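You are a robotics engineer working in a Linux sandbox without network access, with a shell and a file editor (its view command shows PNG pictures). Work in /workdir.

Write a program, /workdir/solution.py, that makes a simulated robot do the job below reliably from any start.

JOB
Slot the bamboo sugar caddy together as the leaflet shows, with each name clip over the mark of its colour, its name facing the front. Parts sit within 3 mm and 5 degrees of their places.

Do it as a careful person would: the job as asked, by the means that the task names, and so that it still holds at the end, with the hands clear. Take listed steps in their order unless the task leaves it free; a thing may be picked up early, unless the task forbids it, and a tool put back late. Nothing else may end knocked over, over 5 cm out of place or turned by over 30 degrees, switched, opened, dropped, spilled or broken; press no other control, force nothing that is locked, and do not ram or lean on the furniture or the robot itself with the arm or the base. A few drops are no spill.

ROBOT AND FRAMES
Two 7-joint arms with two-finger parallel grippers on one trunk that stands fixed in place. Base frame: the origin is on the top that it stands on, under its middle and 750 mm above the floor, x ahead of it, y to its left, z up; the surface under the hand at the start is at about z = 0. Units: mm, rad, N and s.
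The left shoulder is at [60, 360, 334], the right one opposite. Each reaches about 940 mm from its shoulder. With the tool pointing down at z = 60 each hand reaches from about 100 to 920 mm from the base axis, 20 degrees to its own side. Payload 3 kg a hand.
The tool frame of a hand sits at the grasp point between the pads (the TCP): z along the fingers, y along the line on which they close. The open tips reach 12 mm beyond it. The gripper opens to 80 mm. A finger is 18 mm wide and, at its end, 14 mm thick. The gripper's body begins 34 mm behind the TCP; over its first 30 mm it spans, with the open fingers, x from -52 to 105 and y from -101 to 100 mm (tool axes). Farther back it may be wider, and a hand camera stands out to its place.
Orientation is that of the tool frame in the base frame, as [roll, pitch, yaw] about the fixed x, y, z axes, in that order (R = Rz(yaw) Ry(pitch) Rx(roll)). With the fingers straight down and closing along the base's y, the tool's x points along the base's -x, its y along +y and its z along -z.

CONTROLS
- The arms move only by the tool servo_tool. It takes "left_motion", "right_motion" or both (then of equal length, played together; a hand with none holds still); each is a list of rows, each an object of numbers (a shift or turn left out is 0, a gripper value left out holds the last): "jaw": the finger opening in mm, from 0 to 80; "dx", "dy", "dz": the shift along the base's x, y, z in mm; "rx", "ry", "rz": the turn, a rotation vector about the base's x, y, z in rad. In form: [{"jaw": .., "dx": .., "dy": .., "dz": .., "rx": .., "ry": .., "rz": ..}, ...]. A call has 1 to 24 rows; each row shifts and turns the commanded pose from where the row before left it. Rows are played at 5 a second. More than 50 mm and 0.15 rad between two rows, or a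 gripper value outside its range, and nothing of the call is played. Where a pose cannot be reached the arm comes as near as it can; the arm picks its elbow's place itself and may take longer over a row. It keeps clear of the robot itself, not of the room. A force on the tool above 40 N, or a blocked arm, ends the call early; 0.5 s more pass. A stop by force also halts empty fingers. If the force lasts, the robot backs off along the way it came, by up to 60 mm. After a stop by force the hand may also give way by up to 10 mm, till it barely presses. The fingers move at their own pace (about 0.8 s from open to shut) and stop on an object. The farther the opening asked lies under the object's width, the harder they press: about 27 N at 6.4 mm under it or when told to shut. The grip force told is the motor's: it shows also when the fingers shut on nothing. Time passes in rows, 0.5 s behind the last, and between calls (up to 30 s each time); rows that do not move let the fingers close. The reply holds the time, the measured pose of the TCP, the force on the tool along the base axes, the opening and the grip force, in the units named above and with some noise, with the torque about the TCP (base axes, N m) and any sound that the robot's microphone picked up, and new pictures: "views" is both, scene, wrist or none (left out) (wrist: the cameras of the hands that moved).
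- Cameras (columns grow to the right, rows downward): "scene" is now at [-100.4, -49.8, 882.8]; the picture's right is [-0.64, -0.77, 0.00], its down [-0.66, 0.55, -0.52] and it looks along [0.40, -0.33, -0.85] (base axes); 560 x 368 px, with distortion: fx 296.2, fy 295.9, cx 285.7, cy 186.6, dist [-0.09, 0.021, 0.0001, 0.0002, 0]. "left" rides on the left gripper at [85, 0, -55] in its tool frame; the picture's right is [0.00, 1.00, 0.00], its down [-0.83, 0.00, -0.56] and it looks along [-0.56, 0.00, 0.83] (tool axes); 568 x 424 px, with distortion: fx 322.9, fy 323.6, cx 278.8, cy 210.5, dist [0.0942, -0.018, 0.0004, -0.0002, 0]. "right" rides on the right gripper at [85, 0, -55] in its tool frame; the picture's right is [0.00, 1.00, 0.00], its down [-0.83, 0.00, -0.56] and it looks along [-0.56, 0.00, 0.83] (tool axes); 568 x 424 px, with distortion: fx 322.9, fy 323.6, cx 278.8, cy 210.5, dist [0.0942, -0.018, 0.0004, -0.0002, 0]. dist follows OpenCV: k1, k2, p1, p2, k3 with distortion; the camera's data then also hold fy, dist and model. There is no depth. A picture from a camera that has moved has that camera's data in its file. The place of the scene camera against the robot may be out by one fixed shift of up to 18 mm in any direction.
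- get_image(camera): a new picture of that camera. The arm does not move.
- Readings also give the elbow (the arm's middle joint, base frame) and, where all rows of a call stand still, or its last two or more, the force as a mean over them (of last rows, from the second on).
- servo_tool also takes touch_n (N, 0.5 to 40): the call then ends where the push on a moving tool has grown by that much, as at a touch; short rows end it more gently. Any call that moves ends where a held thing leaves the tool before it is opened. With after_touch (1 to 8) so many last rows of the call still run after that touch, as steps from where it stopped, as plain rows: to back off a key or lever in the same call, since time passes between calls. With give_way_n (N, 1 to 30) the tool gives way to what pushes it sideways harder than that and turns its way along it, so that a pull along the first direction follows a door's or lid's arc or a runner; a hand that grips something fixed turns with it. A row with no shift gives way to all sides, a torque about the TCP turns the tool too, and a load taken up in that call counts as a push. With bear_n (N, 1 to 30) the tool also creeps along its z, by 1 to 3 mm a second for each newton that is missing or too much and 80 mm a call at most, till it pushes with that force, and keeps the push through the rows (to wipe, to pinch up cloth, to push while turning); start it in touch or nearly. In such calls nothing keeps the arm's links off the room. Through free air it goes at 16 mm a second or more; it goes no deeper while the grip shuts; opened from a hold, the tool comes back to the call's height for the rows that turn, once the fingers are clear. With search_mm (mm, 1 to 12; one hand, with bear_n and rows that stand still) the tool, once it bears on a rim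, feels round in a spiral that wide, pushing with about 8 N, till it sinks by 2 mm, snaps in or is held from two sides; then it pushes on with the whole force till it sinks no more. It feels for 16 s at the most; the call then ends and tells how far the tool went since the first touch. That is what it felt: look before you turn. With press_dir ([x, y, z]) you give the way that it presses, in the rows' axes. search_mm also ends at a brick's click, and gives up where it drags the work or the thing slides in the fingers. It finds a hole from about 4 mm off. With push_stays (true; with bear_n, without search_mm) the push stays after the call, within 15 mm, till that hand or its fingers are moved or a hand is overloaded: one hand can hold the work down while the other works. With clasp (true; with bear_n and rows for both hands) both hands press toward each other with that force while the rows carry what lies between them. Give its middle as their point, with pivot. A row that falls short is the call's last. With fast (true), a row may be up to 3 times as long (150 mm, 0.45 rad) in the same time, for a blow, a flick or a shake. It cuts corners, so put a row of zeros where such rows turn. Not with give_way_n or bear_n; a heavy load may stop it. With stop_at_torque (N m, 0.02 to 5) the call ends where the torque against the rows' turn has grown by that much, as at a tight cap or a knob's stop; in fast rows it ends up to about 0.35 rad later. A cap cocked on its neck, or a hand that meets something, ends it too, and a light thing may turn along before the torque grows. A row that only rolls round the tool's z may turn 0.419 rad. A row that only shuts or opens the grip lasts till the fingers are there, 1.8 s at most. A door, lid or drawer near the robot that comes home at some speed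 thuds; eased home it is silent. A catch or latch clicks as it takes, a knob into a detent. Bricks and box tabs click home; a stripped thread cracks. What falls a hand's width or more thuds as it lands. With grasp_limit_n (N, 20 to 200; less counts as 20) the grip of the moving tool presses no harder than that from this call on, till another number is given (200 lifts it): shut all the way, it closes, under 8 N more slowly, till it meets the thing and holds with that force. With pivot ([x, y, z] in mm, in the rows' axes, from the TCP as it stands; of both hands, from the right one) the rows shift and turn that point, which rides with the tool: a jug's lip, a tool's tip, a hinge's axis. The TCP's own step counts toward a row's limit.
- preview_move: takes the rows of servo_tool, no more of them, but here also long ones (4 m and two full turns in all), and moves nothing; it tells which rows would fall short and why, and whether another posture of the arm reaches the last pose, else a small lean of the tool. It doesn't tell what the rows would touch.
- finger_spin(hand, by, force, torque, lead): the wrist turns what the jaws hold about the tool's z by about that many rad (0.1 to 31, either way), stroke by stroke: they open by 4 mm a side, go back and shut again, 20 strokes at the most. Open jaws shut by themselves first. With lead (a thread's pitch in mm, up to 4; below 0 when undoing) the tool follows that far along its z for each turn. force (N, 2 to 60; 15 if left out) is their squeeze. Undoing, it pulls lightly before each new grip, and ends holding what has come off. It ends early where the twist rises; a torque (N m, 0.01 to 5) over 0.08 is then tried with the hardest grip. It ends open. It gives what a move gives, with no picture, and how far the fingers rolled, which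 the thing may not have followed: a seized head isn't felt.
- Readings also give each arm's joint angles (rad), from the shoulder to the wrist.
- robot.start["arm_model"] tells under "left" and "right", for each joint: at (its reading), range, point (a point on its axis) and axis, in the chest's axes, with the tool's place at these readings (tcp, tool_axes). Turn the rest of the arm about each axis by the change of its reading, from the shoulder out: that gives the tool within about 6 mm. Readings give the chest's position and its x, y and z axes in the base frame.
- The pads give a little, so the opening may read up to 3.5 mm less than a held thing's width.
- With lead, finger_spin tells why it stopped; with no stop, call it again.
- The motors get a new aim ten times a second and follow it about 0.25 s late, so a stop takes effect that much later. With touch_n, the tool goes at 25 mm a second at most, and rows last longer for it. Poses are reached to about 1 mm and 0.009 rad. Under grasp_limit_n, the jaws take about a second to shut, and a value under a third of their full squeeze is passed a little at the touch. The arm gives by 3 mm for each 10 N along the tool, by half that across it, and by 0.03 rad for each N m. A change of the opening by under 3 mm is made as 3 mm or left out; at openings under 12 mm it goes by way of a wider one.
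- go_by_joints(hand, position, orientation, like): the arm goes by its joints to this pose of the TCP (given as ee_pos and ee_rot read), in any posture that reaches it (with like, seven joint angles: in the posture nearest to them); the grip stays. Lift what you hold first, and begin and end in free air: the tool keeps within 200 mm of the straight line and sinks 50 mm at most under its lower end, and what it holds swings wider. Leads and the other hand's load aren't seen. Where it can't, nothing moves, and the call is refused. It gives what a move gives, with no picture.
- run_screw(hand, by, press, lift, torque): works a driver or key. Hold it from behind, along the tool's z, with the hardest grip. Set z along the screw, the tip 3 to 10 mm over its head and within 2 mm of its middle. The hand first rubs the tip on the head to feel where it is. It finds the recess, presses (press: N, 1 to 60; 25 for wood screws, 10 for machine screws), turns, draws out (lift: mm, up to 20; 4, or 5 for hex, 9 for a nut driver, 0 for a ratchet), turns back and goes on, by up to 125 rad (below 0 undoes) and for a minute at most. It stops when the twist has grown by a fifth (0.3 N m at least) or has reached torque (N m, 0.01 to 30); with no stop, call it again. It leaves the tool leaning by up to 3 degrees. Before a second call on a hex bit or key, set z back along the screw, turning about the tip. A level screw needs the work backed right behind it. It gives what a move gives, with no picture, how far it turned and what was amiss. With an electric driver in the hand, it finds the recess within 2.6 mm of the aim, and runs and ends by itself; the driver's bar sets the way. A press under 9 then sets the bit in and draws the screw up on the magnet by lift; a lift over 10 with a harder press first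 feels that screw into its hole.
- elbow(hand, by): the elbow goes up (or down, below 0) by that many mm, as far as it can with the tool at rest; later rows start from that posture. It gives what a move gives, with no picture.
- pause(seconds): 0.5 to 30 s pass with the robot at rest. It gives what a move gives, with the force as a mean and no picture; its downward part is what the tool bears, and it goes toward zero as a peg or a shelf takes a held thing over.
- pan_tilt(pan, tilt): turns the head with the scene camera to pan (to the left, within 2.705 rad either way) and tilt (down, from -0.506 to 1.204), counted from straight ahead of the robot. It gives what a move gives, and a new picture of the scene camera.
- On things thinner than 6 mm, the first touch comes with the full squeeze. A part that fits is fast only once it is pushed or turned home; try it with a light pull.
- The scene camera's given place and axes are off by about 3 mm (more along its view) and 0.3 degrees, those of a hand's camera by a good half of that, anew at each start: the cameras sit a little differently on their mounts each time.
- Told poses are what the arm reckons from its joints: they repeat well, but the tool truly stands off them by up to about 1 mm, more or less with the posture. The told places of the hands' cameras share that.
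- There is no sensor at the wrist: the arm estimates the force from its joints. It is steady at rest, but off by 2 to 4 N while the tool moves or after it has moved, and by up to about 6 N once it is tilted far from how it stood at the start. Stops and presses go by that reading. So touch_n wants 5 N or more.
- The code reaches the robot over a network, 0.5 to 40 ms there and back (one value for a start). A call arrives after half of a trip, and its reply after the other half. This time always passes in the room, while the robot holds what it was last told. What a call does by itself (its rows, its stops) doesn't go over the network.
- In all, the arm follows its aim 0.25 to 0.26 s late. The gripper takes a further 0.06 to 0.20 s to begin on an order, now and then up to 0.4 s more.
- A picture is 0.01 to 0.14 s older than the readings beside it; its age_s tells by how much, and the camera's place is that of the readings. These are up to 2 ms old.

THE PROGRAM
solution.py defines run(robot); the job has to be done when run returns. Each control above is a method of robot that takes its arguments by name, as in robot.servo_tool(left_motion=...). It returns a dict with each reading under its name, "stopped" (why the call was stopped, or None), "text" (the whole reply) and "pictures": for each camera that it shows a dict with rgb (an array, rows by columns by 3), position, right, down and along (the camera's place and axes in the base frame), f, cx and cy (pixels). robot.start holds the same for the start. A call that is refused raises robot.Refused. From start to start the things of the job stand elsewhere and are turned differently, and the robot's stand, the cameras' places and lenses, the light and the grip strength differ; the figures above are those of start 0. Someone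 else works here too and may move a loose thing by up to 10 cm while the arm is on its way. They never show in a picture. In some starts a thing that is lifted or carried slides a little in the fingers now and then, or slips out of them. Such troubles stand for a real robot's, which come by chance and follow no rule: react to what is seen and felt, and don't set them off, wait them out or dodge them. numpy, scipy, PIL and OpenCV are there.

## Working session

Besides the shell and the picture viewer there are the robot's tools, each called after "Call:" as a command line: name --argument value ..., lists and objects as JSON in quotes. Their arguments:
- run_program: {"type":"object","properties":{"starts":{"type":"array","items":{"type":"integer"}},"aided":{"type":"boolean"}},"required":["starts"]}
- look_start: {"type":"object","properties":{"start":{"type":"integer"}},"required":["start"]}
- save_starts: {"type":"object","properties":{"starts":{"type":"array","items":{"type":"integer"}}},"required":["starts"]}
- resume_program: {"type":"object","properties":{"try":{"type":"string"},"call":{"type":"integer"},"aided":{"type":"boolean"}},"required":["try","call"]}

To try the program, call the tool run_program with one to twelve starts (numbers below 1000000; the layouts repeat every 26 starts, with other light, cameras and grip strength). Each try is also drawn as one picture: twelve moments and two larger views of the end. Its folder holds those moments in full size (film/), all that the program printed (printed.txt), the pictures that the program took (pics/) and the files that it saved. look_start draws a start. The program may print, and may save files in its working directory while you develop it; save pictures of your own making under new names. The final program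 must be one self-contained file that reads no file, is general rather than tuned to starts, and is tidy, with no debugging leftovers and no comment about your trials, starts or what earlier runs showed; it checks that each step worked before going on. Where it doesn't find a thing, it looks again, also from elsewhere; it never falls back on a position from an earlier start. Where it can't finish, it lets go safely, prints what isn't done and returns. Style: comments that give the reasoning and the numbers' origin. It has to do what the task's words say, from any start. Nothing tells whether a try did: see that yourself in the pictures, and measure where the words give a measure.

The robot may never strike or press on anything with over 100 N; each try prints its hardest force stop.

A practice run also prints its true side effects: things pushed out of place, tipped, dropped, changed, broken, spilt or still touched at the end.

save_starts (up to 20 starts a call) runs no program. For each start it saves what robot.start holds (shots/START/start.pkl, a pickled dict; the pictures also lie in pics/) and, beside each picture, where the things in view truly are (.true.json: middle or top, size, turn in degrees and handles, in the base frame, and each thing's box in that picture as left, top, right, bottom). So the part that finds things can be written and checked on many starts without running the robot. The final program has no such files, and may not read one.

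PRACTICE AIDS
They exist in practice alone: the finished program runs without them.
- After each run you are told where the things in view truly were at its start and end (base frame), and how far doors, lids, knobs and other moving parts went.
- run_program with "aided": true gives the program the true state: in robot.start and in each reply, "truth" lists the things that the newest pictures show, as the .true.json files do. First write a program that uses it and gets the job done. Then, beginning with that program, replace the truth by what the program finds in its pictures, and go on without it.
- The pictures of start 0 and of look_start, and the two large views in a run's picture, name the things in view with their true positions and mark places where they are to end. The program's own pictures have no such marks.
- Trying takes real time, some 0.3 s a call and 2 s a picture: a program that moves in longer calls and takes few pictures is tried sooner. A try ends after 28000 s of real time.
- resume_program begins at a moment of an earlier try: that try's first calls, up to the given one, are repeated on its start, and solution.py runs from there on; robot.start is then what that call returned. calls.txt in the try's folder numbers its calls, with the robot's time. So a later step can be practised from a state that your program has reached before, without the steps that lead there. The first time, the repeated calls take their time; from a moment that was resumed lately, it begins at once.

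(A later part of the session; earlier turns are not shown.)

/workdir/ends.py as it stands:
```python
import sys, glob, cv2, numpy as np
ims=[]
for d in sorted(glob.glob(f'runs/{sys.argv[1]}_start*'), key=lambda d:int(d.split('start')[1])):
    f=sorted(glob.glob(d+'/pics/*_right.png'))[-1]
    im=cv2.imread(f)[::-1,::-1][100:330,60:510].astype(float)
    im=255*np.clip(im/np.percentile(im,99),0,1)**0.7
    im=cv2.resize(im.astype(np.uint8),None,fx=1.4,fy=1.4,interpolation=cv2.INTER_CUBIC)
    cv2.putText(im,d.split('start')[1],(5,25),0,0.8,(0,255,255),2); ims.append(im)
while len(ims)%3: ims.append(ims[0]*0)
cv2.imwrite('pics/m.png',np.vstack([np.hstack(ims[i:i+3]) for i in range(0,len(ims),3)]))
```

View /workdir/pics/m.png

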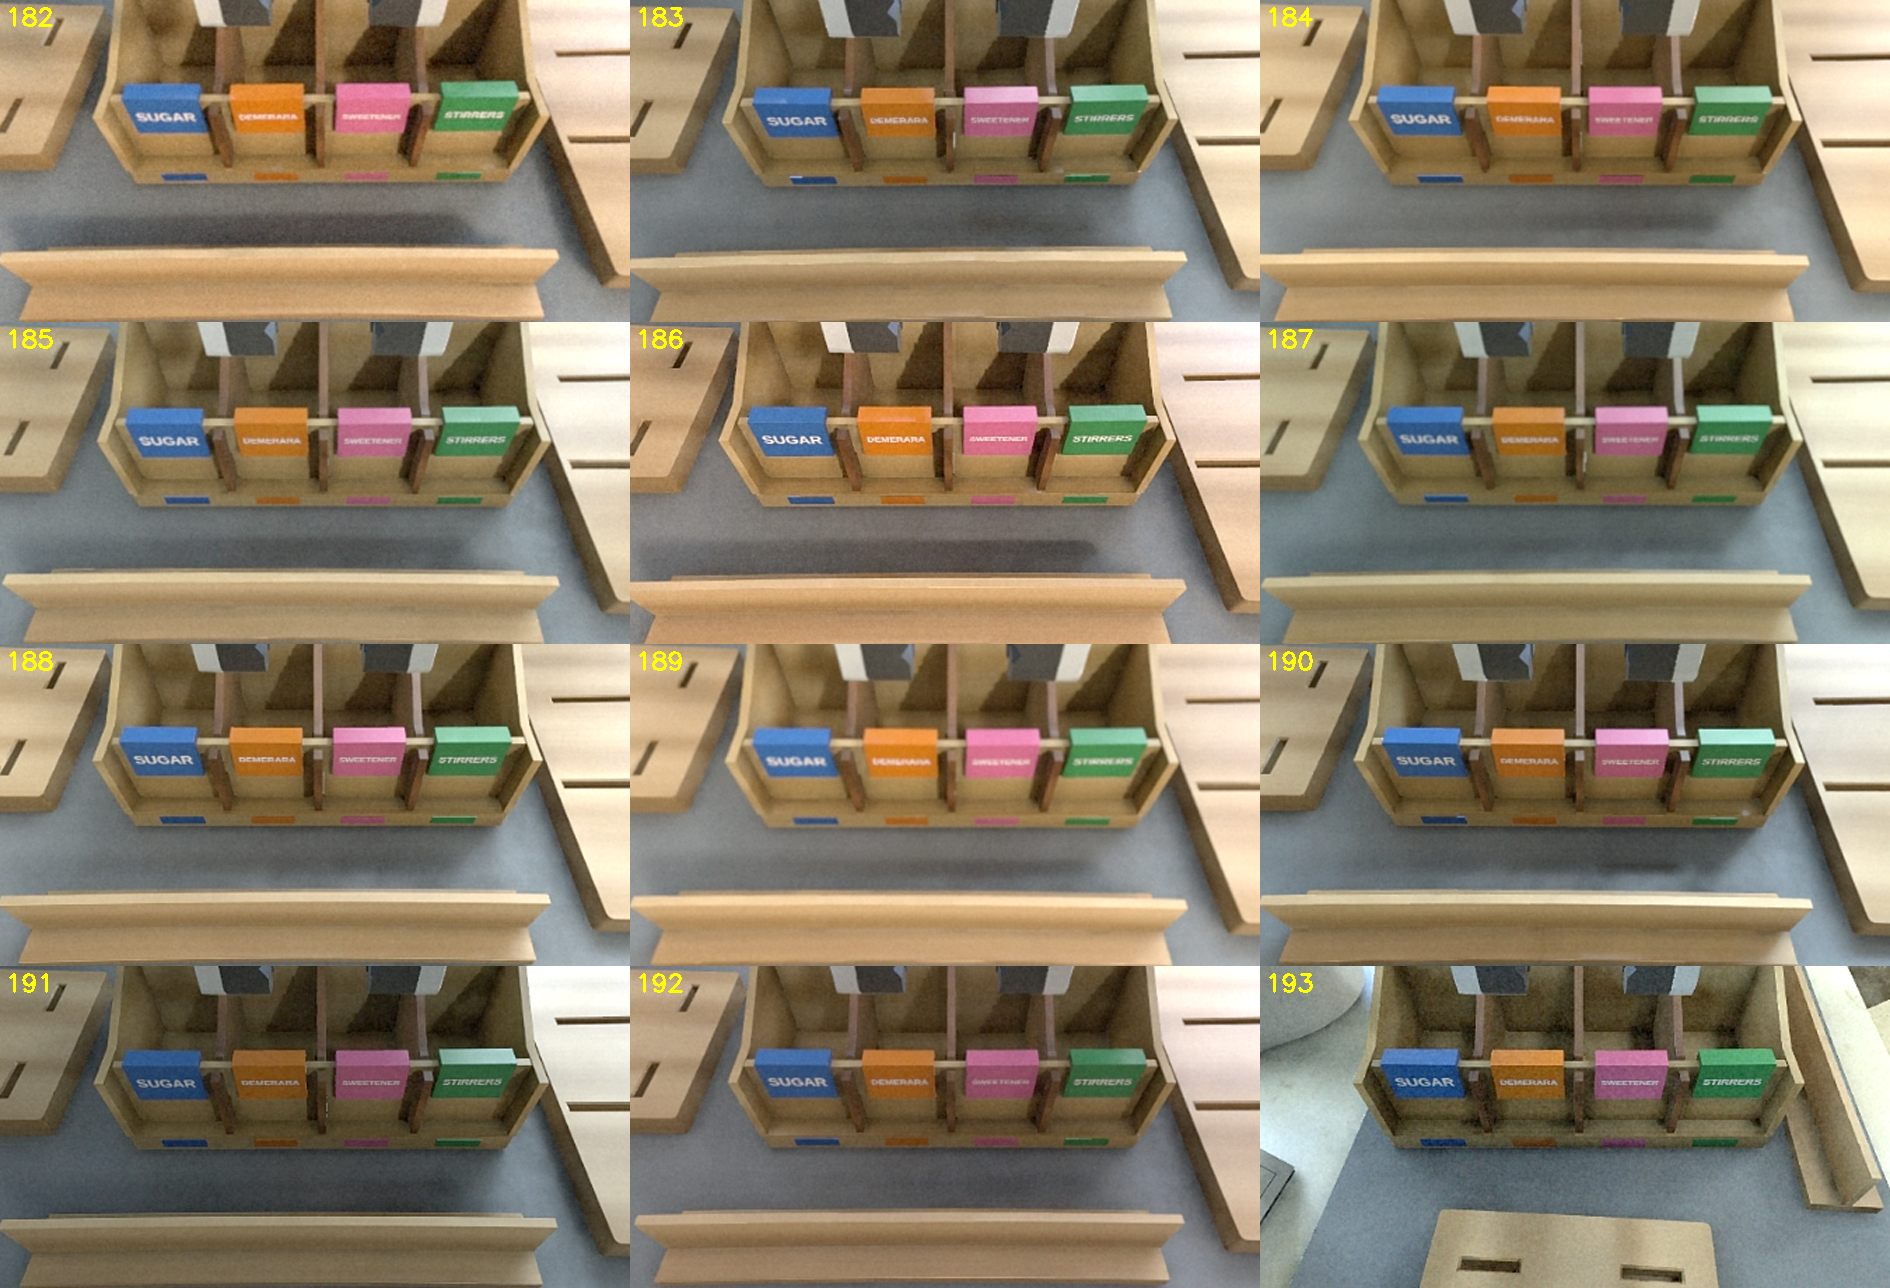

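View /workdir/runs/043_start189/film.png

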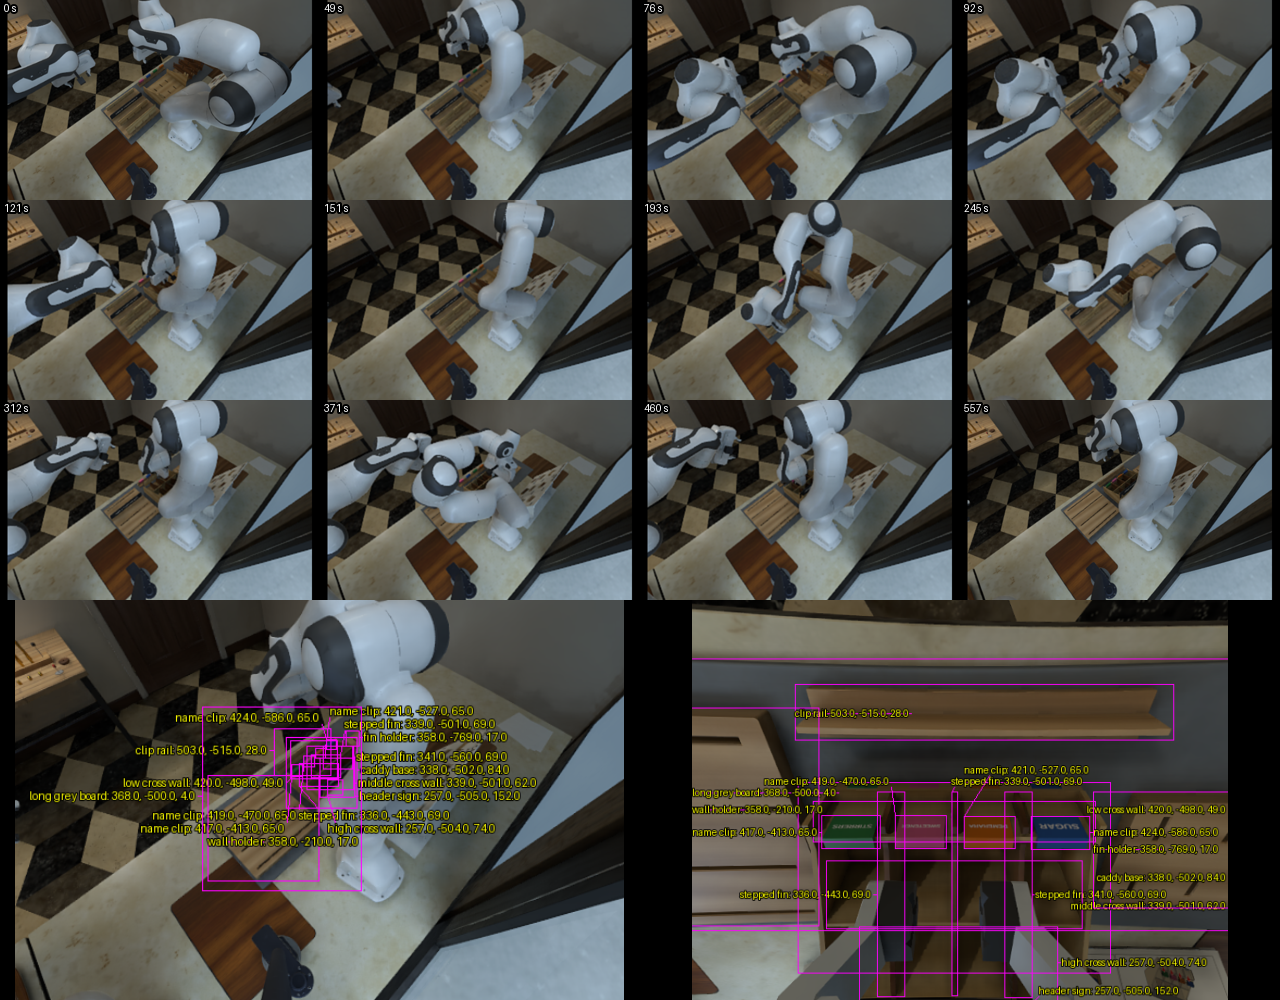

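Call:
run_program --starts '[194,195,196,197,198,199,200,201,202,203,204,206]'

```text
start 194: the program ran to its end; ended at 573 s after 396 calls; force stops 0; side effects: none; picture: runs/044_start194/film.png
truly, at the start (base frame, mm): caddy base middle [363.0, -469.0, 84.0], turned 88.0 degrees; stepped fin middle [362.0, -804.0, 71.0], turned 178.0 degrees; stepped fin middle [364.0, -739.0, 71.0], turned 178.0 degrees; stepped fin middle [366.0, -674.0, 71.0], turned 178.0 degrees; low cross wall middle [517.0, -184.0, 38.0], turned 88.0 degrees; middle cross wall middle [367.0, -179.0, 51.0], turned 88.0 degrees; high cross wall middle [287.0, -177.0, 63.0], turned 88.0 degrees; header sign middle [447.0, -182.0, 40.0], turned 88.0 degrees; name clip middle [528.0, -459.0, 39.0], turned 88.0 degrees; name clip middle [524.0, -599.0, 39.0], turned 88.0 degrees; name clip middle [530.0, -389.0, 39.0], turned 88.0 degrees; name clip middle [526.0, -529.0, 39.0], turned 88.0 degrees; long grey board middle [393.0, -470.0, 4.0], turned 88.0 degrees; clip rail middle [527.0, -494.0, 28.0], turned 88.0 degrees; wall holder middle [402.0, -180.0, 17.0], turned 88.0 degrees; fin holder middle [364.0, -739.0, 17.0], turned 88.0 degrees
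truly, at the end (base frame, mm): caddy base middle [363.0, -469.0, 84.0], turned 88.0 degrees; stepped fin middle [361.0, -527.0, 69.0], turned 178.0 degrees; stepped fin middle [363.0, -469.0, 69.0], turned 178.0 degrees; stepped fin middle [365.0, -411.0, 69.0], turned 178.0 degrees; low cross wall middle [445.0, -472.0, 49.0], turned 88.0 degrees; middle cross wall middle [363.0, -469.0, 62.0], turned -92.0 degrees; high cross wall middle [282.0, -467.0, 74.0], turned -92.0 degrees; header sign middle [281.0, -467.0, 152.0], turned -92.0 degrees; name clip middle [442.0, -559.0, 65.0], turned 88.0 degrees; name clip middle [444.0, -501.0, 65.0], turned 88.0 degrees; name clip middle [446.0, -444.0, 65.0], turned 89.0 degrees; name clip middle [448.0, -385.0, 65.0], turned 88.0 degrees; clip rail middle [527.0, -494.0, 28.0], turned 88.0 degrees; long grey board middle [393.0, -470.0, 4.0], turned 88.0 degrees; fin holder middle [364.0, -738.0, 17.0], turned 88.0 degrees; wall holder middle [402.0, -180.0, 17.0], turned 88.0 degrees
Trouble with the fin 2: it slips from the fingers
All parts were seen in their places.

start 195: the program ran to its end; ended at 568 s after 380 calls; force stops 0; side effects: none; picture: runs/044_start195/film.png
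truly, at the start (base frame, mm): caddy base middle [298.0, -503.0, 84.0], turned 91.0 degrees; stepped fin middle [310.0, -708.0, 71.0], turned -179.0 degrees; low cross wall middle [439.0, -211.0, 38.0], turned 91.0 degrees; middle cross wall middle [289.0, -213.0, 51.0], turned 91.0 degrees; high cross wall middle [209.0, -214.0, 63.0], turned 91.0 degrees; header sign middle [369.0, -212.0, 40.0], turned 91.0 degrees; name clip middle [462.0, -486.0, 39.0], turned 91.0 degrees; name clip middle [464.0, -626.0, 39.0], turned 91.0 degrees; name clip middle [462.0, -416.0, 39.0], turned 91.0 degrees; name clip middle [463.0, -556.0, 39.0], turned 91.0 degrees; clip rail middle [463.0, -521.0, 28.0], turned 91.0 degrees; long grey board middle [328.0, -502.0, 4.0], turned 91.0 degrees; wall holder middle [324.0, -212.0, 17.0], turned 91.0 degrees; fin holder middle [311.0, -773.0, 17.0], turned 91.0 degrees
truly, at the end (base frame, mm): caddy base middle [298.0, -503.0, 84.0], turned 91.0 degrees; stepped fin middle [299.0, -561.0, 69.0], turned -179.0 degrees; stepped fin middle [298.0, -503.0, 69.0], turned -180.0 degrees; stepped fin middle [297.0, -445.0, 69.0], turned -180.0 degrees; low cross wall middle [379.0, -503.0, 49.0], turned 91.0 degrees; middle cross wall middle [297.0, -503.0, 62.0], turned -89.0 degrees; high cross wall middle [216.0, -504.0, 74.0], turned -89.0 degrees; header sign middle [215.0, -504.0, 152.0], turned -89.0 degrees; name clip middle [381.0, -589.0, 65.0], turned 91.0 degrees; name clip middle [380.0, -532.0, 65.0], turned 91.0 degrees; name clip middle [379.0, -473.0, 65.0], turned 91.0 degrees; name clip middle [378.0, -415.0, 65.0], turned 91.0 degrees; clip rail middle [461.0, -521.0, 28.0], turned 91.0 degrees; long grey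 board middle [328.0, -502.0, 4.0], turned 91.0 degrees; fin holder middle [311.0, -773.0, 17.0], turned 91.0 degrees; wall holder middle [324.0, -213.0, 17.0], turned 91.0 degrees
All parts were seen in their places.

start 196: the program ran to its end; ended at 589 s after 403 calls; force stops 0; side effects: none; picture: runs/044_start196/film.png
truly, at the start (base frame, mm): caddy base middle [379.0, -517.0, 84.0], turned 91.0 degrees; stepped fin middle [392.0, -787.0, 71.0], turned -179.0 degrees; stepped fin middle [391.0, -722.0, 71.0], turned -179.0 degrees; low cross wall middle [520.0, -225.0, 38.0], turned 91.0 degrees; middle cross wall middle [370.0, -227.0, 51.0], turned 91.0 degrees; high cross wall middle [290.0, -228.0, 63.0], turned 91.0 degrees; header sign middle [450.0, -226.0, 40.0], turned 91.0 degrees; name clip middle [544.0, -500.0, 39.0], turned 91.0 degrees; name clip middle [545.0, -640.0, 39.0], turned 91.0 degrees; name clip middle [543.0, -430.0, 39.0], turned 91.0 degrees; name clip middle [544.0, -570.0, 39.0], turned 91.0 degrees; long grey board middle [409.0, -517.0, 4.0], turned 91.0 degrees; wall holder middle [405.0, -227.0, 17.0], turned 91.0 degrees; clip rail middle [544.0, -535.0, 28.0], turned 91.0 degrees; leaflet middle [44.0, -677.0, 133.0], turned 93.0 degrees
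truly, at the end (base frame, mm): caddy base middle [379.0, -517.0, 84.0], turned 91.0 degrees; stepped fin middle [380.0, -575.0, 69.0], turned -179.0 degrees; stepped fin middle [379.0, -517.0, 69.0], turned -179.0 degrees; stepped fin middle [378.0, -459.0, 69.0], turned -179.0 degrees; low cross wall middle [461.0, -516.0, 49.0], turned 91.0 degrees; middle cross wall middle [379.0, -517.0, 62.0], turned -89.0 degrees; high cross wall middle [297.0, -519.0, 74.0], turned -89.0 degrees; header sign middle [297.0, -519.0, 152.0], turned -89.0 degrees; name clip middle [463.0, -603.0, 65.0], turned 90.0 degrees; name clip middle [462.0, -545.0, 65.0], turned 91.0 degrees; name clip middle [461.0, -487.0, 65.0], turned 91.0 degrees; name clip middle [460.0, -429.0, 65.0], turned 91.0 degrees; clip rail middle [543.0, -535.0, 28.0], turned 91.0 degrees; long grey board middle [409.0, -517.0, 4.0], turned 91.0 degrees; fin holder middle [392.0, -787.0, 17.0], turned 91.0 degrees; wall holder middle [405.0, -227.0, 17.0], turned 91.0 degrees
Trouble with the name clip: it slips from the fingers
All parts were seen in their places.

start 197: the program ran to its end; ended at 587 s after 381 calls; force stops 0; side effects: none; picture: runs/044_start197/film.png
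truly, at the start (base frame, mm): caddy base middle [310.0, -412.0, 84.0], turned 90.0 degrees; stepped fin middle [322.0, -747.0, 71.0], turned -180.0 degrees; stepped fin middle [322.0, -682.0, 71.0], turned -180.0 degrees; stepped fin middle [321.0, -617.0, 71.0], turned -180.0 degrees; low cross wall middle [453.0, -121.0, 38.0], turned 90.0 degrees; middle cross wall middle [303.0, -122.0, 51.0], turned 90.0 degrees; high cross wall middle [223.0, -123.0, 63.0], turned 90.0 degrees; header sign middle [383.0, -122.0, 40.0], turned 90.0 degrees; name clip middle [475.0, -396.0, 39.0], turned 90.0 degrees; name clip middle [476.0, -536.0, 39.0], turned 90.0 degrees; name clip middle [475.0, -326.0, 39.0], turned 90.0 degrees; name clip middle [476.0, -466.0, 39.0], turned 90.0 degrees; long grey board middle [340.0, -412.0, 4.0], turned 90.0 degrees; clip rail middle [475.0, -431.0, 28.0], turned 90.0 degrees; wall holder middle [338.0, -122.0, 17.0], turned 90.0 degrees; fin holder middle [322.0, -682.0, 17.0], turned 90.0 degrees
truly, at the end (base frame, mm): caddy base middle [310.0, -412.0, 84.0], turned 90.0 degrees; stepped fin middle [311.0, -470.0, 69.0], turned -180.0 degrees; stepped fin middle [311.0, -412.0, 69.0], turned -180.0 degrees; stepped fin middle [310.0, -354.0, 69.0], turned -180.0 degrees; low cross wall middle [393.0, -412.0, 49.0], turned -89.0 degrees; middle cross wall middle [311.0, -412.0, 62.0], turned -90.0 degrees; high cross wall middle [229.0, -413.0, 74.0], turned -90.0 degrees; header sign middle [229.0, -413.0, 152.0], turned -90.0 degrees; name clip middle [394.0, -499.0, 65.0], turned 91.0 degrees; name clip middle [393.0, -441.0, 65.0], turned 91.0 degrees; name clip middle [393.0, -384.0, 65.0], turned 91.0 degrees;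 name clip middle [392.0, -326.0, 65.0], turned 91.0 degrees; clip rail middle [475.0, -431.0, 28.0], turned 91.0 degrees; long grey board middle [340.0, -412.0, 4.0], turned 90.0 degrees; fin holder middle [322.0, -680.0, 17.0], turned 91.0 degrees; wall holder middle [338.0, -122.0, 17.0], turned 90.0 degrees
All parts were seen in their places.

start 198: the program ran to its end; ended at 616 s after 412 calls; force stops 0; side effects: none; picture: runs/044_start198/film.png
truly, at the start (base frame, mm): caddy base middle [392.0, -457.0, 84.0], turned 92.0 degrees; stepped fin middle [411.0, -792.0, 71.0], turned -178.0 degrees; stepped fin middle [410.0, -727.0, 71.0], turned -178.0 degrees; stepped fin middle [408.0, -662.0, 71.0], turned -178.0 degrees; low cross wall middle [528.0, -163.0, 38.0], turned 92.0 degrees; middle cross wall middle [378.0, -168.0, 51.0], turned 92.0 degrees; high cross wall middle [299.0, -170.0, 63.0], turned 92.0 degrees; header sign middle [458.0, -165.0, 40.0], turned 92.0 degrees; name clip middle [556.0, -438.0, 39.0], turned 92.0 degrees; name clip middle [560.0, -578.0, 39.0], turned 92.0 degrees; name clip middle [554.0, -368.0, 39.0], turned 92.0 degrees; name clip middle [558.0, -508.0, 39.0], turned 92.0 degrees; leaflet middle [13.0, -702.0, 133.0], turned 86.0 degrees; wall holder middle [413.0, -167.0, 17.0], turned 92.0 degrees; fin holder middle [410.0, -727.0, 17.0], turned 92.0 degrees
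truly, at the end (base frame, mm): caddy base middle [392.0, -457.0, 84.0], turned 92.0 degrees; stepped fin middle [394.0, -515.0, 69.0], turned -178.0 degrees; stepped fin middle [392.0, -457.0, 69.0], turned -178.0 degrees; stepped fin middle [390.0, -399.0, 69.0], turned -178.0 degrees; low cross wall middle [474.0, -454.0, 49.0], turned 92.0 degrees; middle cross wall middle [392.0, -458.0, 62.0], turned -88.0 degrees; high cross wall middle [310.0, -460.0, 74.0], turned -88.0 degrees; header sign middle [310.0, -460.0, 152.0], turned -88.0 degrees; name clip middle [477.0, -542.0, 65.0], turned 91.0 degrees; name clip middle [475.0, -484.0, 65.0], turned 92.0 degrees; name clip middle [473.0, -426.0, 65.0], turned 92.0 degrees; name clip middle [471.0, -369.0, 65.0], turned 92.0 degrees; clip rail middle [559.0, -472.0, 28.0], turned 91.0 degrees; long grey board middle [422.0, -456.0, 4.0], turned 92.0 degrees; fin holder middle [410.0, -727.0, 17.0], turned 92.0 degrees; wall holder middle [412.0, -167.0, 17.0], turned 92.0 degrees
Trouble with the header sign: it slips from the fingers
Trouble with the name clip: it slips from the fingers
All parts were seen in their places.

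start 199: the program ran to its end; ended at 559 s after 378 calls; force stops 0; side effects: none; picture: runs/044_start199/film.png
truly, at the start (base frame, mm): caddy base middle [373.0, -495.0, 84.0], turned 91.0 degrees; stepped fin middle [387.0, -830.0, 71.0], turned -179.0 degrees; stepped fin middle [386.0, -765.0, 71.0], turned -179.0 degrees; stepped fin middle [385.0, -700.0, 71.0], turned -179.0 degrees; low cross wall middle [516.0, -204.0, 38.0], turned 91.0 degrees; middle cross wall middle [366.0, -205.0, 51.0], turned 91.0 degrees; high cross wall middle [286.0, -206.0, 63.0], turned 91.0 degrees; header sign middle [446.0, -205.0, 40.0], turned 91.0 degrees; name clip middle [538.0, -479.0, 39.0], turned 91.0 degrees; name clip middle [540.0, -619.0, 39.0], turned 91.0 degrees; name clip middle [538.0, -409.0, 39.0], turned 91.0 degrees; name clip middle [539.0, -549.0, 39.0], turned 91.0 degrees; long grey board middle [403.0, -495.0, 4.0], turned 91.0 degrees; clip rail middle [539.0, -514.0, 28.0], turned 91.0 degrees; wall holder middle [401.0, -205.0, 17.0], turned 91.0 degrees; fin holder middle [386.0, -765.0, 17.0], turned 91.0 degrees
truly, at the end (base frame, mm): caddy base middle [374.0, -495.0, 84.0], turned 91.0 degrees; stepped fin middle [375.0, -553.0, 69.0], turned -179.0 degrees; stepped fin middle [374.0, -495.0, 69.0], turned -179.0 degrees; stepped fin middle [373.0, -437.0, 69.0], turned -179.0 degrees; low cross wall middle [456.0, -494.0, 49.0], turned 91.0 degrees; middle cross wall middle [374.0, -495.0, 62.0], turned -89.0 degrees; high cross wall middle [292.0, -496.0, 74.0], turned -89.0 degrees; header sign middle [292.0, -496.0, 152.0], turned -89.0 degrees; name clip middle [457.0, -582.0, 65.0], turned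 91.0 degrees; name clip middle [456.0, -523.0, 65.0], turned 91.0 degrees; name clip middle [456.0, -465.0, 65.0], turned 91.0 degrees; name clip middle [455.0, -409.0, 65.0], turned 91.0 degrees; clip rail middle [537.0, -514.0, 28.0], turned 90.0 degrees; long grey board middle [404.0, -495.0, 4.0], turned 91.0 degrees; fin holder middle [386.0, -765.0, 17.0], turned 90.0 degrees; wall holder middle [400.0, -205.0, 17.0], turned 91.0 degrees
All parts were seen in their places.

start 200: the program ran to its end; ended at 563 s after 382 calls; force stops 0; side effects: none; picture: runs/044_start200/film.png
truly, at the start (base frame, mm): caddy base middle [326.0, -486.0, 84.0], turned 90.0 degrees; stepped fin middle [337.0, -821.0, 71.0], turned -180.0 degrees; stepped fin middle [337.0, -756.0, 71.0], turned -180.0 degrees; stepped fin middle [336.0, -691.0, 71.0], turned -180.0 degrees; low cross wall middle [469.0, -195.0, 38.0], turned 90.0 degrees; middle cross wall middle [319.0, -196.0, 51.0], turned 90.0 degrees; high cross wall middle [239.0, -196.0, 63.0], turned 90.0 degrees; header sign middle [399.0, -196.0, 40.0], turned 90.0 degrees; name clip middle [490.0, -470.0, 39.0], turned 90.0 degrees; name clip middle [491.0, -610.0, 39.0], turned 90.0 degrees; name clip middle [490.0, -400.0, 39.0], turned 90.0 degrees; name clip middle [491.0, -540.0, 39.0], turned 90.0 degrees; wall holder middle [354.0, -196.0, 17.0], turned 90.0 degrees; long grey board middle [356.0, -486.0, 4.0], turned 90.0 degrees; clip rail middle [491.0, -505.0, 28.0], turned 90.0 degrees; fin holder middle [337.0, -756.0, 17.0], turned 90.0 degrees
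truly, at the end (base frame, mm): caddy base middle [325.0, -486.0, 84.0], turned 90.0 degrees; stepped fin middle [326.0, -544.0, 69.0], turned -179.0 degrees; stepped fin middle [326.0, -486.0, 69.0], turned -179.0 degrees; stepped fin middle [325.0, -428.0, 69.0], turned -179.0 degrees; low cross wall middle [408.0, -485.0, 49.0], turned 90.0 degrees; middle cross wall middle [326.0, -486.0, 62.0], turned -89.0 degrees; high cross wall middle [244.0, -487.0, 74.0], turned -90.0 degrees; header sign middle [244.0, -487.0, 152.0], turned -90.0 degrees; name clip middle [409.0, -573.0, 65.0], turned 90.0 degrees; name clip middle [408.0, -515.0, 65.0], turned 90.0 degrees; name clip middle [408.0, -458.0, 65.0], turned 90.0 degrees; name clip middle [407.0, -400.0, 65.0], turned 91.0 degrees; clip rail middle [490.0, -505.0, 28.0], turned 90.0 degrees; long grey board middle [356.0, -486.0, 4.0], turned 90.0 degrees; fin holder middle [336.0, -756.0, 17.0], turned 90.0 degrees; wall holder middle [354.0, -196.0, 17.0], turned 90.0 degrees
All parts were seen in their places.

start 201: the program ran to its end; ended at 603 s after 393 calls; force stops 0; side effects: none; picture: runs/044_start201/film.png
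truly, at the start (base frame, mm): caddy base middle [362.0, -496.0, 84.0], turned -7.0 degrees; stepped fin middle [380.0, -801.0, 71.0], turned 180.0 degrees; stepped fin middle [380.0, -736.0, 71.0], turned 180.0 degrees; stepped fin middle [381.0, -671.0, 71.0], turned 180.0 degrees; low cross wall middle [520.0, -177.0, 38.0], turned 90.0 degrees; middle cross wall middle [370.0, -176.0, 51.0], turned 90.0 degrees; high cross wall middle [290.0, -176.0, 63.0], turned 90.0 degrees; header sign middle [450.0, -177.0, 40.0], turned 90.0 degrees; name clip middle [537.0, -593.0, 39.0], turned 90.0 degrees; name clip middle [538.0, -383.0, 39.0], turned 90.0 degrees; name clip middle [537.0, -523.0, 39.0], turned 90.0 degrees; long grey board middle [402.0, -466.0, 4.0], turned 90.0 degrees; clip rail middle [537.0, -488.0, 28.0], turned 90.0 degrees; fin holder middle [380.0, -736.0, 17.0], turned 90.0 degrees; wall holder middle [405.0, -176.0, 17.0], turned 90.0 degrees; leaflet middle [41.0, -704.0, 133.0], turned 102.0 degrees
truly, at the end (base frame, mm): caddy base middle [362.0, -496.0, 84.0], turned -7.0 degrees; stepped fin middle [305.0, -489.0, 69.0], turned 83.0 degrees; stepped fin middle [362.0, -496.0, 69.0], turned 83.0 degrees; stepped fin middle [420.0, -504.0, 69.0], turned 83.0 degrees; low cross wall middle [353.0, -577.0, 49.0], turned -7.0 degrees; middle cross wall middle [363.0, -496.0, 62.0], turned -7.0 degrees; high cross wall middle [373.0, -415.0, 74.0], turned -7.0 degrees; header sign middle [373.0, -415.0, 152.0], turned -7.0 degrees; name clip middle [265.0, -566.0, 65.0], turned -7.0 degrees; name clip middle [323.0, -573.0, 65.0], turned -7.0 degrees; name clip middle [381.0, -581.0, 65.0], turned -7.0 degrees; name clip middle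 [438.0, -588.0, 65.0], turned -7.0 degrees; fin holder middle [380.0, -736.0, 17.0], turned 90.0 degrees; long grey board middle [403.0, -466.0, 4.0], turned 90.0 degrees; leaflet middle [41.0, -704.0, 133.0], turned 102.0 degrees; clip rail middle [537.0, -488.0, 28.0], turned 89.0 degrees
All parts were seen in their places.

start 202: the program ran to its end; ended at 567 s after 376 calls; force stops 0; side effects: none; picture: runs/044_start202/film.png
truly, at the start (base frame, mm): caddy base middle [340.0, -413.0, 84.0], turned 91.0 degrees; stepped fin middle [355.0, -683.0, 71.0], turned -179.0 degrees; stepped fin middle [354.0, -618.0, 71.0], turned -179.0 degrees; low cross wall middle [478.0, -120.0, 38.0], turned 91.0 degrees; middle cross wall middle [328.0, -123.0, 51.0], turned 91.0 degrees; high cross wall middle [248.0, -125.0, 63.0], turned 91.0 degrees; header sign middle [408.0, -122.0, 40.0], turned 91.0 degrees; name clip middle [504.0, -395.0, 39.0], turned 91.0 degrees; name clip middle [507.0, -535.0, 39.0], turned 91.0 degrees; name clip middle [503.0, -325.0, 39.0], turned 91.0 degrees; name clip middle [506.0, -465.0, 39.0], turned 91.0 degrees; clip rail middle [505.0, -430.0, 28.0], turned 91.0 degrees; long grey board middle [369.0, -412.0, 4.0], turned 91.0 degrees; fin holder middle [355.0, -683.0, 17.0], turned 91.0 degrees; wall holder middle [363.0, -123.0, 17.0], turned 91.0 degrees
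truly, at the end (base frame, mm): caddy base middle [340.0, -413.0, 84.0], turned 91.0 degrees; stepped fin middle [341.0, -471.0, 69.0], turned -179.0 degrees; stepped fin middle [340.0, -413.0, 69.0], turned -179.0 degrees; stepped fin middle [339.0, -355.0, 69.0], turned -179.0 degrees; low cross wall middle [421.0, -412.0, 49.0], turned 91.0 degrees; middle cross wall middle [340.0, -413.0, 62.0], turned -89.0 degrees; high cross wall middle [258.0, -414.0, 74.0], turned -89.0 degrees; header sign middle [257.0, -415.0, 152.0], turned -89.0 degrees; name clip middle [423.0, -499.0, 65.0], turned 91.0 degrees; name clip middle [422.0, -442.0, 65.0], turned 91.0 degrees; name clip middle [421.0, -384.0, 65.0], turned 91.0 degrees; name clip middle [419.0, -325.0, 65.0], turned 91.0 degrees; clip rail middle [504.0, -430.0, 28.0], turned 91.0 degrees; long grey board middle [370.0, -412.0, 4.0], turned 91.0 degrees; fin holder middle [355.0, -683.0, 17.0], turned 91.0 degrees; wall holder middle [362.0, -122.0, 17.0], turned 91.0 degrees
All parts were seen in their places.

start 203: the program ran to its end; ended at 588 s after 380 calls; force stops 0; side effects: none; picture: runs/044_start203/film.png
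truly, at the start (base frame, mm): caddy base middle [313.0, -456.0, 84.0], turned 89.0 degrees; stepped fin middle [315.0, -791.0, 71.0], turned 179.0 degrees; stepped fin middle [317.0, -726.0, 71.0], turned 179.0 degrees; stepped fin middle [318.0, -661.0, 71.0], turned 179.0 degrees; low cross wall middle [465.0, -169.0, 38.0], turned 89.0 degrees; middle cross wall middle [315.0, -166.0, 51.0], turned 89.0 degrees; high cross wall middle [235.0, -164.0, 63.0], turned 89.0 degrees; header sign middle [395.0, -168.0, 40.0], turned 89.0 degrees; name clip middle [479.0, -445.0, 39.0], turned 89.0 degrees; name clip middle [475.0, -585.0, 39.0], turned 89.0 degrees; name clip middle [480.0, -375.0, 39.0], turned 89.0 degrees; name clip middle [477.0, -515.0, 39.0], turned 89.0 degrees; long grey board middle [343.0, -456.0, 4.0], turned 89.0 degrees; clip rail middle [478.0, -480.0, 28.0], turned 89.0 degrees; wall holder middle [350.0, -166.0, 17.0], turned 89.0 degrees
truly, at the end (base frame, mm): caddy base middle [313.0, -456.0, 84.0], turned 89.0 degrees; stepped fin middle [312.0, -514.0, 69.0], turned 179.0 degrees; stepped fin middle [314.0, -456.0, 69.0], turned 179.0 degrees; stepped fin middle [315.0, -398.0, 69.0], turned 179.0 degrees; low cross wall middle [395.0, -457.0, 49.0], turned 88.0 degrees; middle cross wall middle [313.0, -456.0, 62.0], turned -91.0 degrees; high cross wall middle [231.0, -454.0, 74.0], turned -91.0 degrees; header sign middle [231.0, -454.0, 152.0], turned -91.0 degrees; name clip middle [393.0, -545.0, 65.0], turned 89.0 degrees; name clip middle [394.0, -487.0, 65.0], turned 89.0 degrees; name clip middle [396.0, -429.0, 65.0], turned 89.0 degrees; name clip middle [397.0, -370.0, 65.0], turned 89.0 degrees; clip rail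 middle [476.0, -480.0, 28.0], turned 89.0 degrees; long grey board middle [343.0, -456.0, 4.0], turned 89.0 degrees; fin holder middle [317.0, -726.0, 17.0], turned 89.0 degrees; wall holder middle [350.0, -166.0, 17.0], turned 89.0 degrees
All parts were seen in their places.

start 204: the program ran to its end; ended at 556 s after 377 calls; force stops 0; side effects: none; picture: runs/044_start204/film.png
truly, at the start (base frame, mm): caddy base middle [328.0, -429.0, 84.0], turned 89.0 degrees; stepped fin middle [332.0, -764.0, 71.0], turned 179.0 degrees; stepped fin middle [333.0, -699.0, 71.0], turned 179.0 degrees; stepped fin middle [334.0, -634.0, 71.0], turned 179.0 degrees; low cross wall middle [478.0, -142.0, 38.0], turned 89.0 degrees; middle cross wall middle [328.0, -139.0, 51.0], turned 89.0 degrees; high cross wall middle [248.0, -137.0, 63.0], turned 89.0 degrees; header sign middle [408.0, -140.0, 40.0], turned 89.0 degrees; name clip middle [493.0, -417.0, 39.0], turned 89.0 degrees; name clip middle [490.0, -557.0, 39.0], turned 89.0 degrees; name clip middle [494.0, -347.0, 39.0], turned 89.0 degrees; name clip middle [492.0, -487.0, 39.0], turned 89.0 degrees; long grey board middle [358.0, -429.0, 4.0], turned 89.0 degrees; clip rail middle [492.0, -452.0, 28.0], turned 89.0 degrees; wall holder middle [363.0, -140.0, 17.0], turned 89.0 degrees; fin holder middle [333.0, -699.0, 17.0], turned 89.0 degrees
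truly, at the end (base frame, mm): caddy base middle [328.0, -429.0, 84.0], turned 89.0 degrees; stepped fin middle [327.0, -487.0, 69.0], turned 179.0 degrees; stepped fin middle [328.0, -429.0, 69.0], turned 179.0 degrees; stepped fin middle [329.0, -371.0, 69.0], turned 179.0 degrees; low cross wall middle [410.0, -430.0, 49.0], turned 89.0 degrees; middle cross wall middle [328.0, -429.0, 62.0], turned -91.0 degrees; high cross wall middle [246.0, -428.0, 74.0], turned -91.0 degrees; header sign middle [246.0, -427.0, 152.0], turned -91.0 degrees; name clip middle [408.0, -517.0, 65.0], turned 89.0 degrees; name clip middle [409.0, -459.0, 65.0], turned 89.0 degrees; name clip middle [410.0, -401.0, 65.0], turned 89.0 degrees; name clip middle [412.0, -344.0, 65.0], turned 89.0 degrees; clip rail middle [491.0, -452.0, 28.0], turned 89.0 degrees; long grey board middle [358.0, -429.0, 4.0], turned 89.0 degrees; fin holder middle [333.0, -699.0, 17.0], turned 89.0 degrees; wall holder middle [363.0, -140.0, 17.0], turned 89.0 degrees
All parts were seen in their places.

start 206: the program ran to its end; ended at 956 s after 526 calls; force stops 0; side effects: none; picture: runs/044_start206/film.png
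truly, at the start (base frame, mm): caddy base middle [318.0, -420.0, 84.0], turned 90.0 degrees; stepped fin middle [328.0, -755.0, 71.0], turned -180.0 degrees; stepped fin middle [328.0, -690.0, 71.0], turned -180.0 degrees; stepped fin middle [328.0, -625.0, 71.0], turned -180.0 degrees; low cross wall middle [462.0, -130.0, 38.0], turned 90.0 degrees; middle cross wall middle [312.0, -130.0, 51.0], turned 90.0 degrees; high cross wall middle [232.0, -130.0, 63.0], turned 90.0 degrees; header sign middle [392.0, -130.0, 40.0], turned 90.0 degrees; name clip middle [483.0, -405.0, 39.0], turned 90.0 degrees; name clip middle [483.0, -545.0, 39.0], turned 90.0 degrees; name clip middle [482.0, -335.0, 39.0], turned 90.0 degrees; name clip middle [483.0, -475.0, 39.0], turned 90.0 degrees; fin holder middle [328.0, -690.0, 17.0], turned 90.0 degrees; clip rail middle [483.0, -440.0, 28.0], turned 90.0 degrees; long grey board middle [348.0, -420.0, 4.0], turned 90.0 degrees; wall holder middle [347.0, -130.0, 17.0], turned 90.0 degrees
truly, at the end (base frame, mm): caddy base middle [318.0, -420.0, 84.0], turned 90.0 degrees; stepped fin middle [318.0, -478.0, 69.0], turned -180.0 degrees; stepped fin middle [318.0, -420.0, 69.0], turned -180.0 degrees; stepped fin middle [318.0, -362.0, 69.0], turned -180.0 degrees; low cross wall middle [400.0, -420.0, 49.0], turned 90.0 degrees; middle cross wall middle [318.0, -419.0, 62.0], turned 90.0 degrees; high cross wall middle [236.0, -420.0, 74.0], turned -90.0 degrees; header sign middle [236.0, -420.0, 152.0], turned 90.0 degrees; name clip middle [401.0, -507.0, 65.0], turned 90.0 degrees; name clip middle [400.0, -449.0, 65.0], turned 90.0 degrees; name clip middle [400.0, -391.0, 65.0], turned 90.0 degrees; name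 clip middle [400.0, -334.0, 65.0], turned 90.0 degrees; clip rail middle [483.0, -439.0, 28.0], turned 90.0 degrees; long grey board middle [348.0, -420.0, 4.0], turned 90.0 degrees; fin holder middle [328.0, -690.0, 17.0], turned 90.0 degrees; wall holder middle [348.0, -130.0, 17.0], turned 90.0 degrees
Trouble with the middle cross wall: the arm was stopped on its way: stopped (right hand): the held thing left the tool; the commanded pose is now the measured one
Trouble with the middle cross wall: it has slipped from the fingers
Trouble with the middle cross wall: it lay where the hand had no room
Trouble with the low cross wall: it has slipped from the fingers
All parts were seen in their places.
```

```bash
cd /workdir && md5sum solution.py final_v8.py && python3 ends.py 044 && cp pics/m.png pics/ends044.png && for s in 194 195 196 197 198 199 200 201 202 203 204 206; do echo "$s: $(cat runs/044_start$s/printed.txt | head -8 | cut -c1-150 | tr '\n' '|')"; done
python3 - <<'E'
import glob, cv2, numpy as np
ims=[]
for d in ('043_start189','043_start193','044_start197','044_start206'):
    f=sorted(glob.glob(f'runs/{d}/pics/*_left.png'))[-1]
    im=cv2.imread(f).astype(float); im=(255*np.clip(im/np.percentile(im,99),0,1)**0.6).astype(np.uint8)
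    im=cv2.resize(im,None,fx=1.5,fy=1.5,interpolation=cv2.INTER_CUBIC); cv2.putText(im,d,(5,25),0,0.8,(0,255,255),2); ims.append(im)
cv2.imwrite('pics/signs.png',np.vstack([np.hstack(ims[:2]),np.hstack(ims[2:])]))
E
```

```text
47b72475f0174ca4019a831e0f33839e  solution.py
47b72475f0174ca4019a831e0f33839e  final_v8.py
194: Trouble with the fin 2: it slips from the fingers|All parts were seen in their places.|
195: All parts were seen in their places.|
196: Trouble with the name clip: it slips from the fingers|All parts were seen in their places.|
197: All parts were seen in their places.|
198: Trouble with the header sign: it slips from the fingers|Trouble with the name clip: it slips from the fingers|All parts were seen in their places.|
199: All parts were seen in their places.|
200: All parts were seen in their places.|
201: All parts were seen in their places.|
202: All parts were seen in their places.|
203: All parts were seen in their places.|
204: All parts were seen in their places.|
206: Trouble with the middle cross wall: the arm was stopped on its way: stopped (right hand): the held thing left the tool; the commanded pose is now the |Trouble with the middle cross wall: it has slipped from the fingers|Trouble with the middle cross wall: it lay where the hand had no room|Trouble with the low cross wall: it has slipped from the fingers|All parts were seen in their places.|
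```

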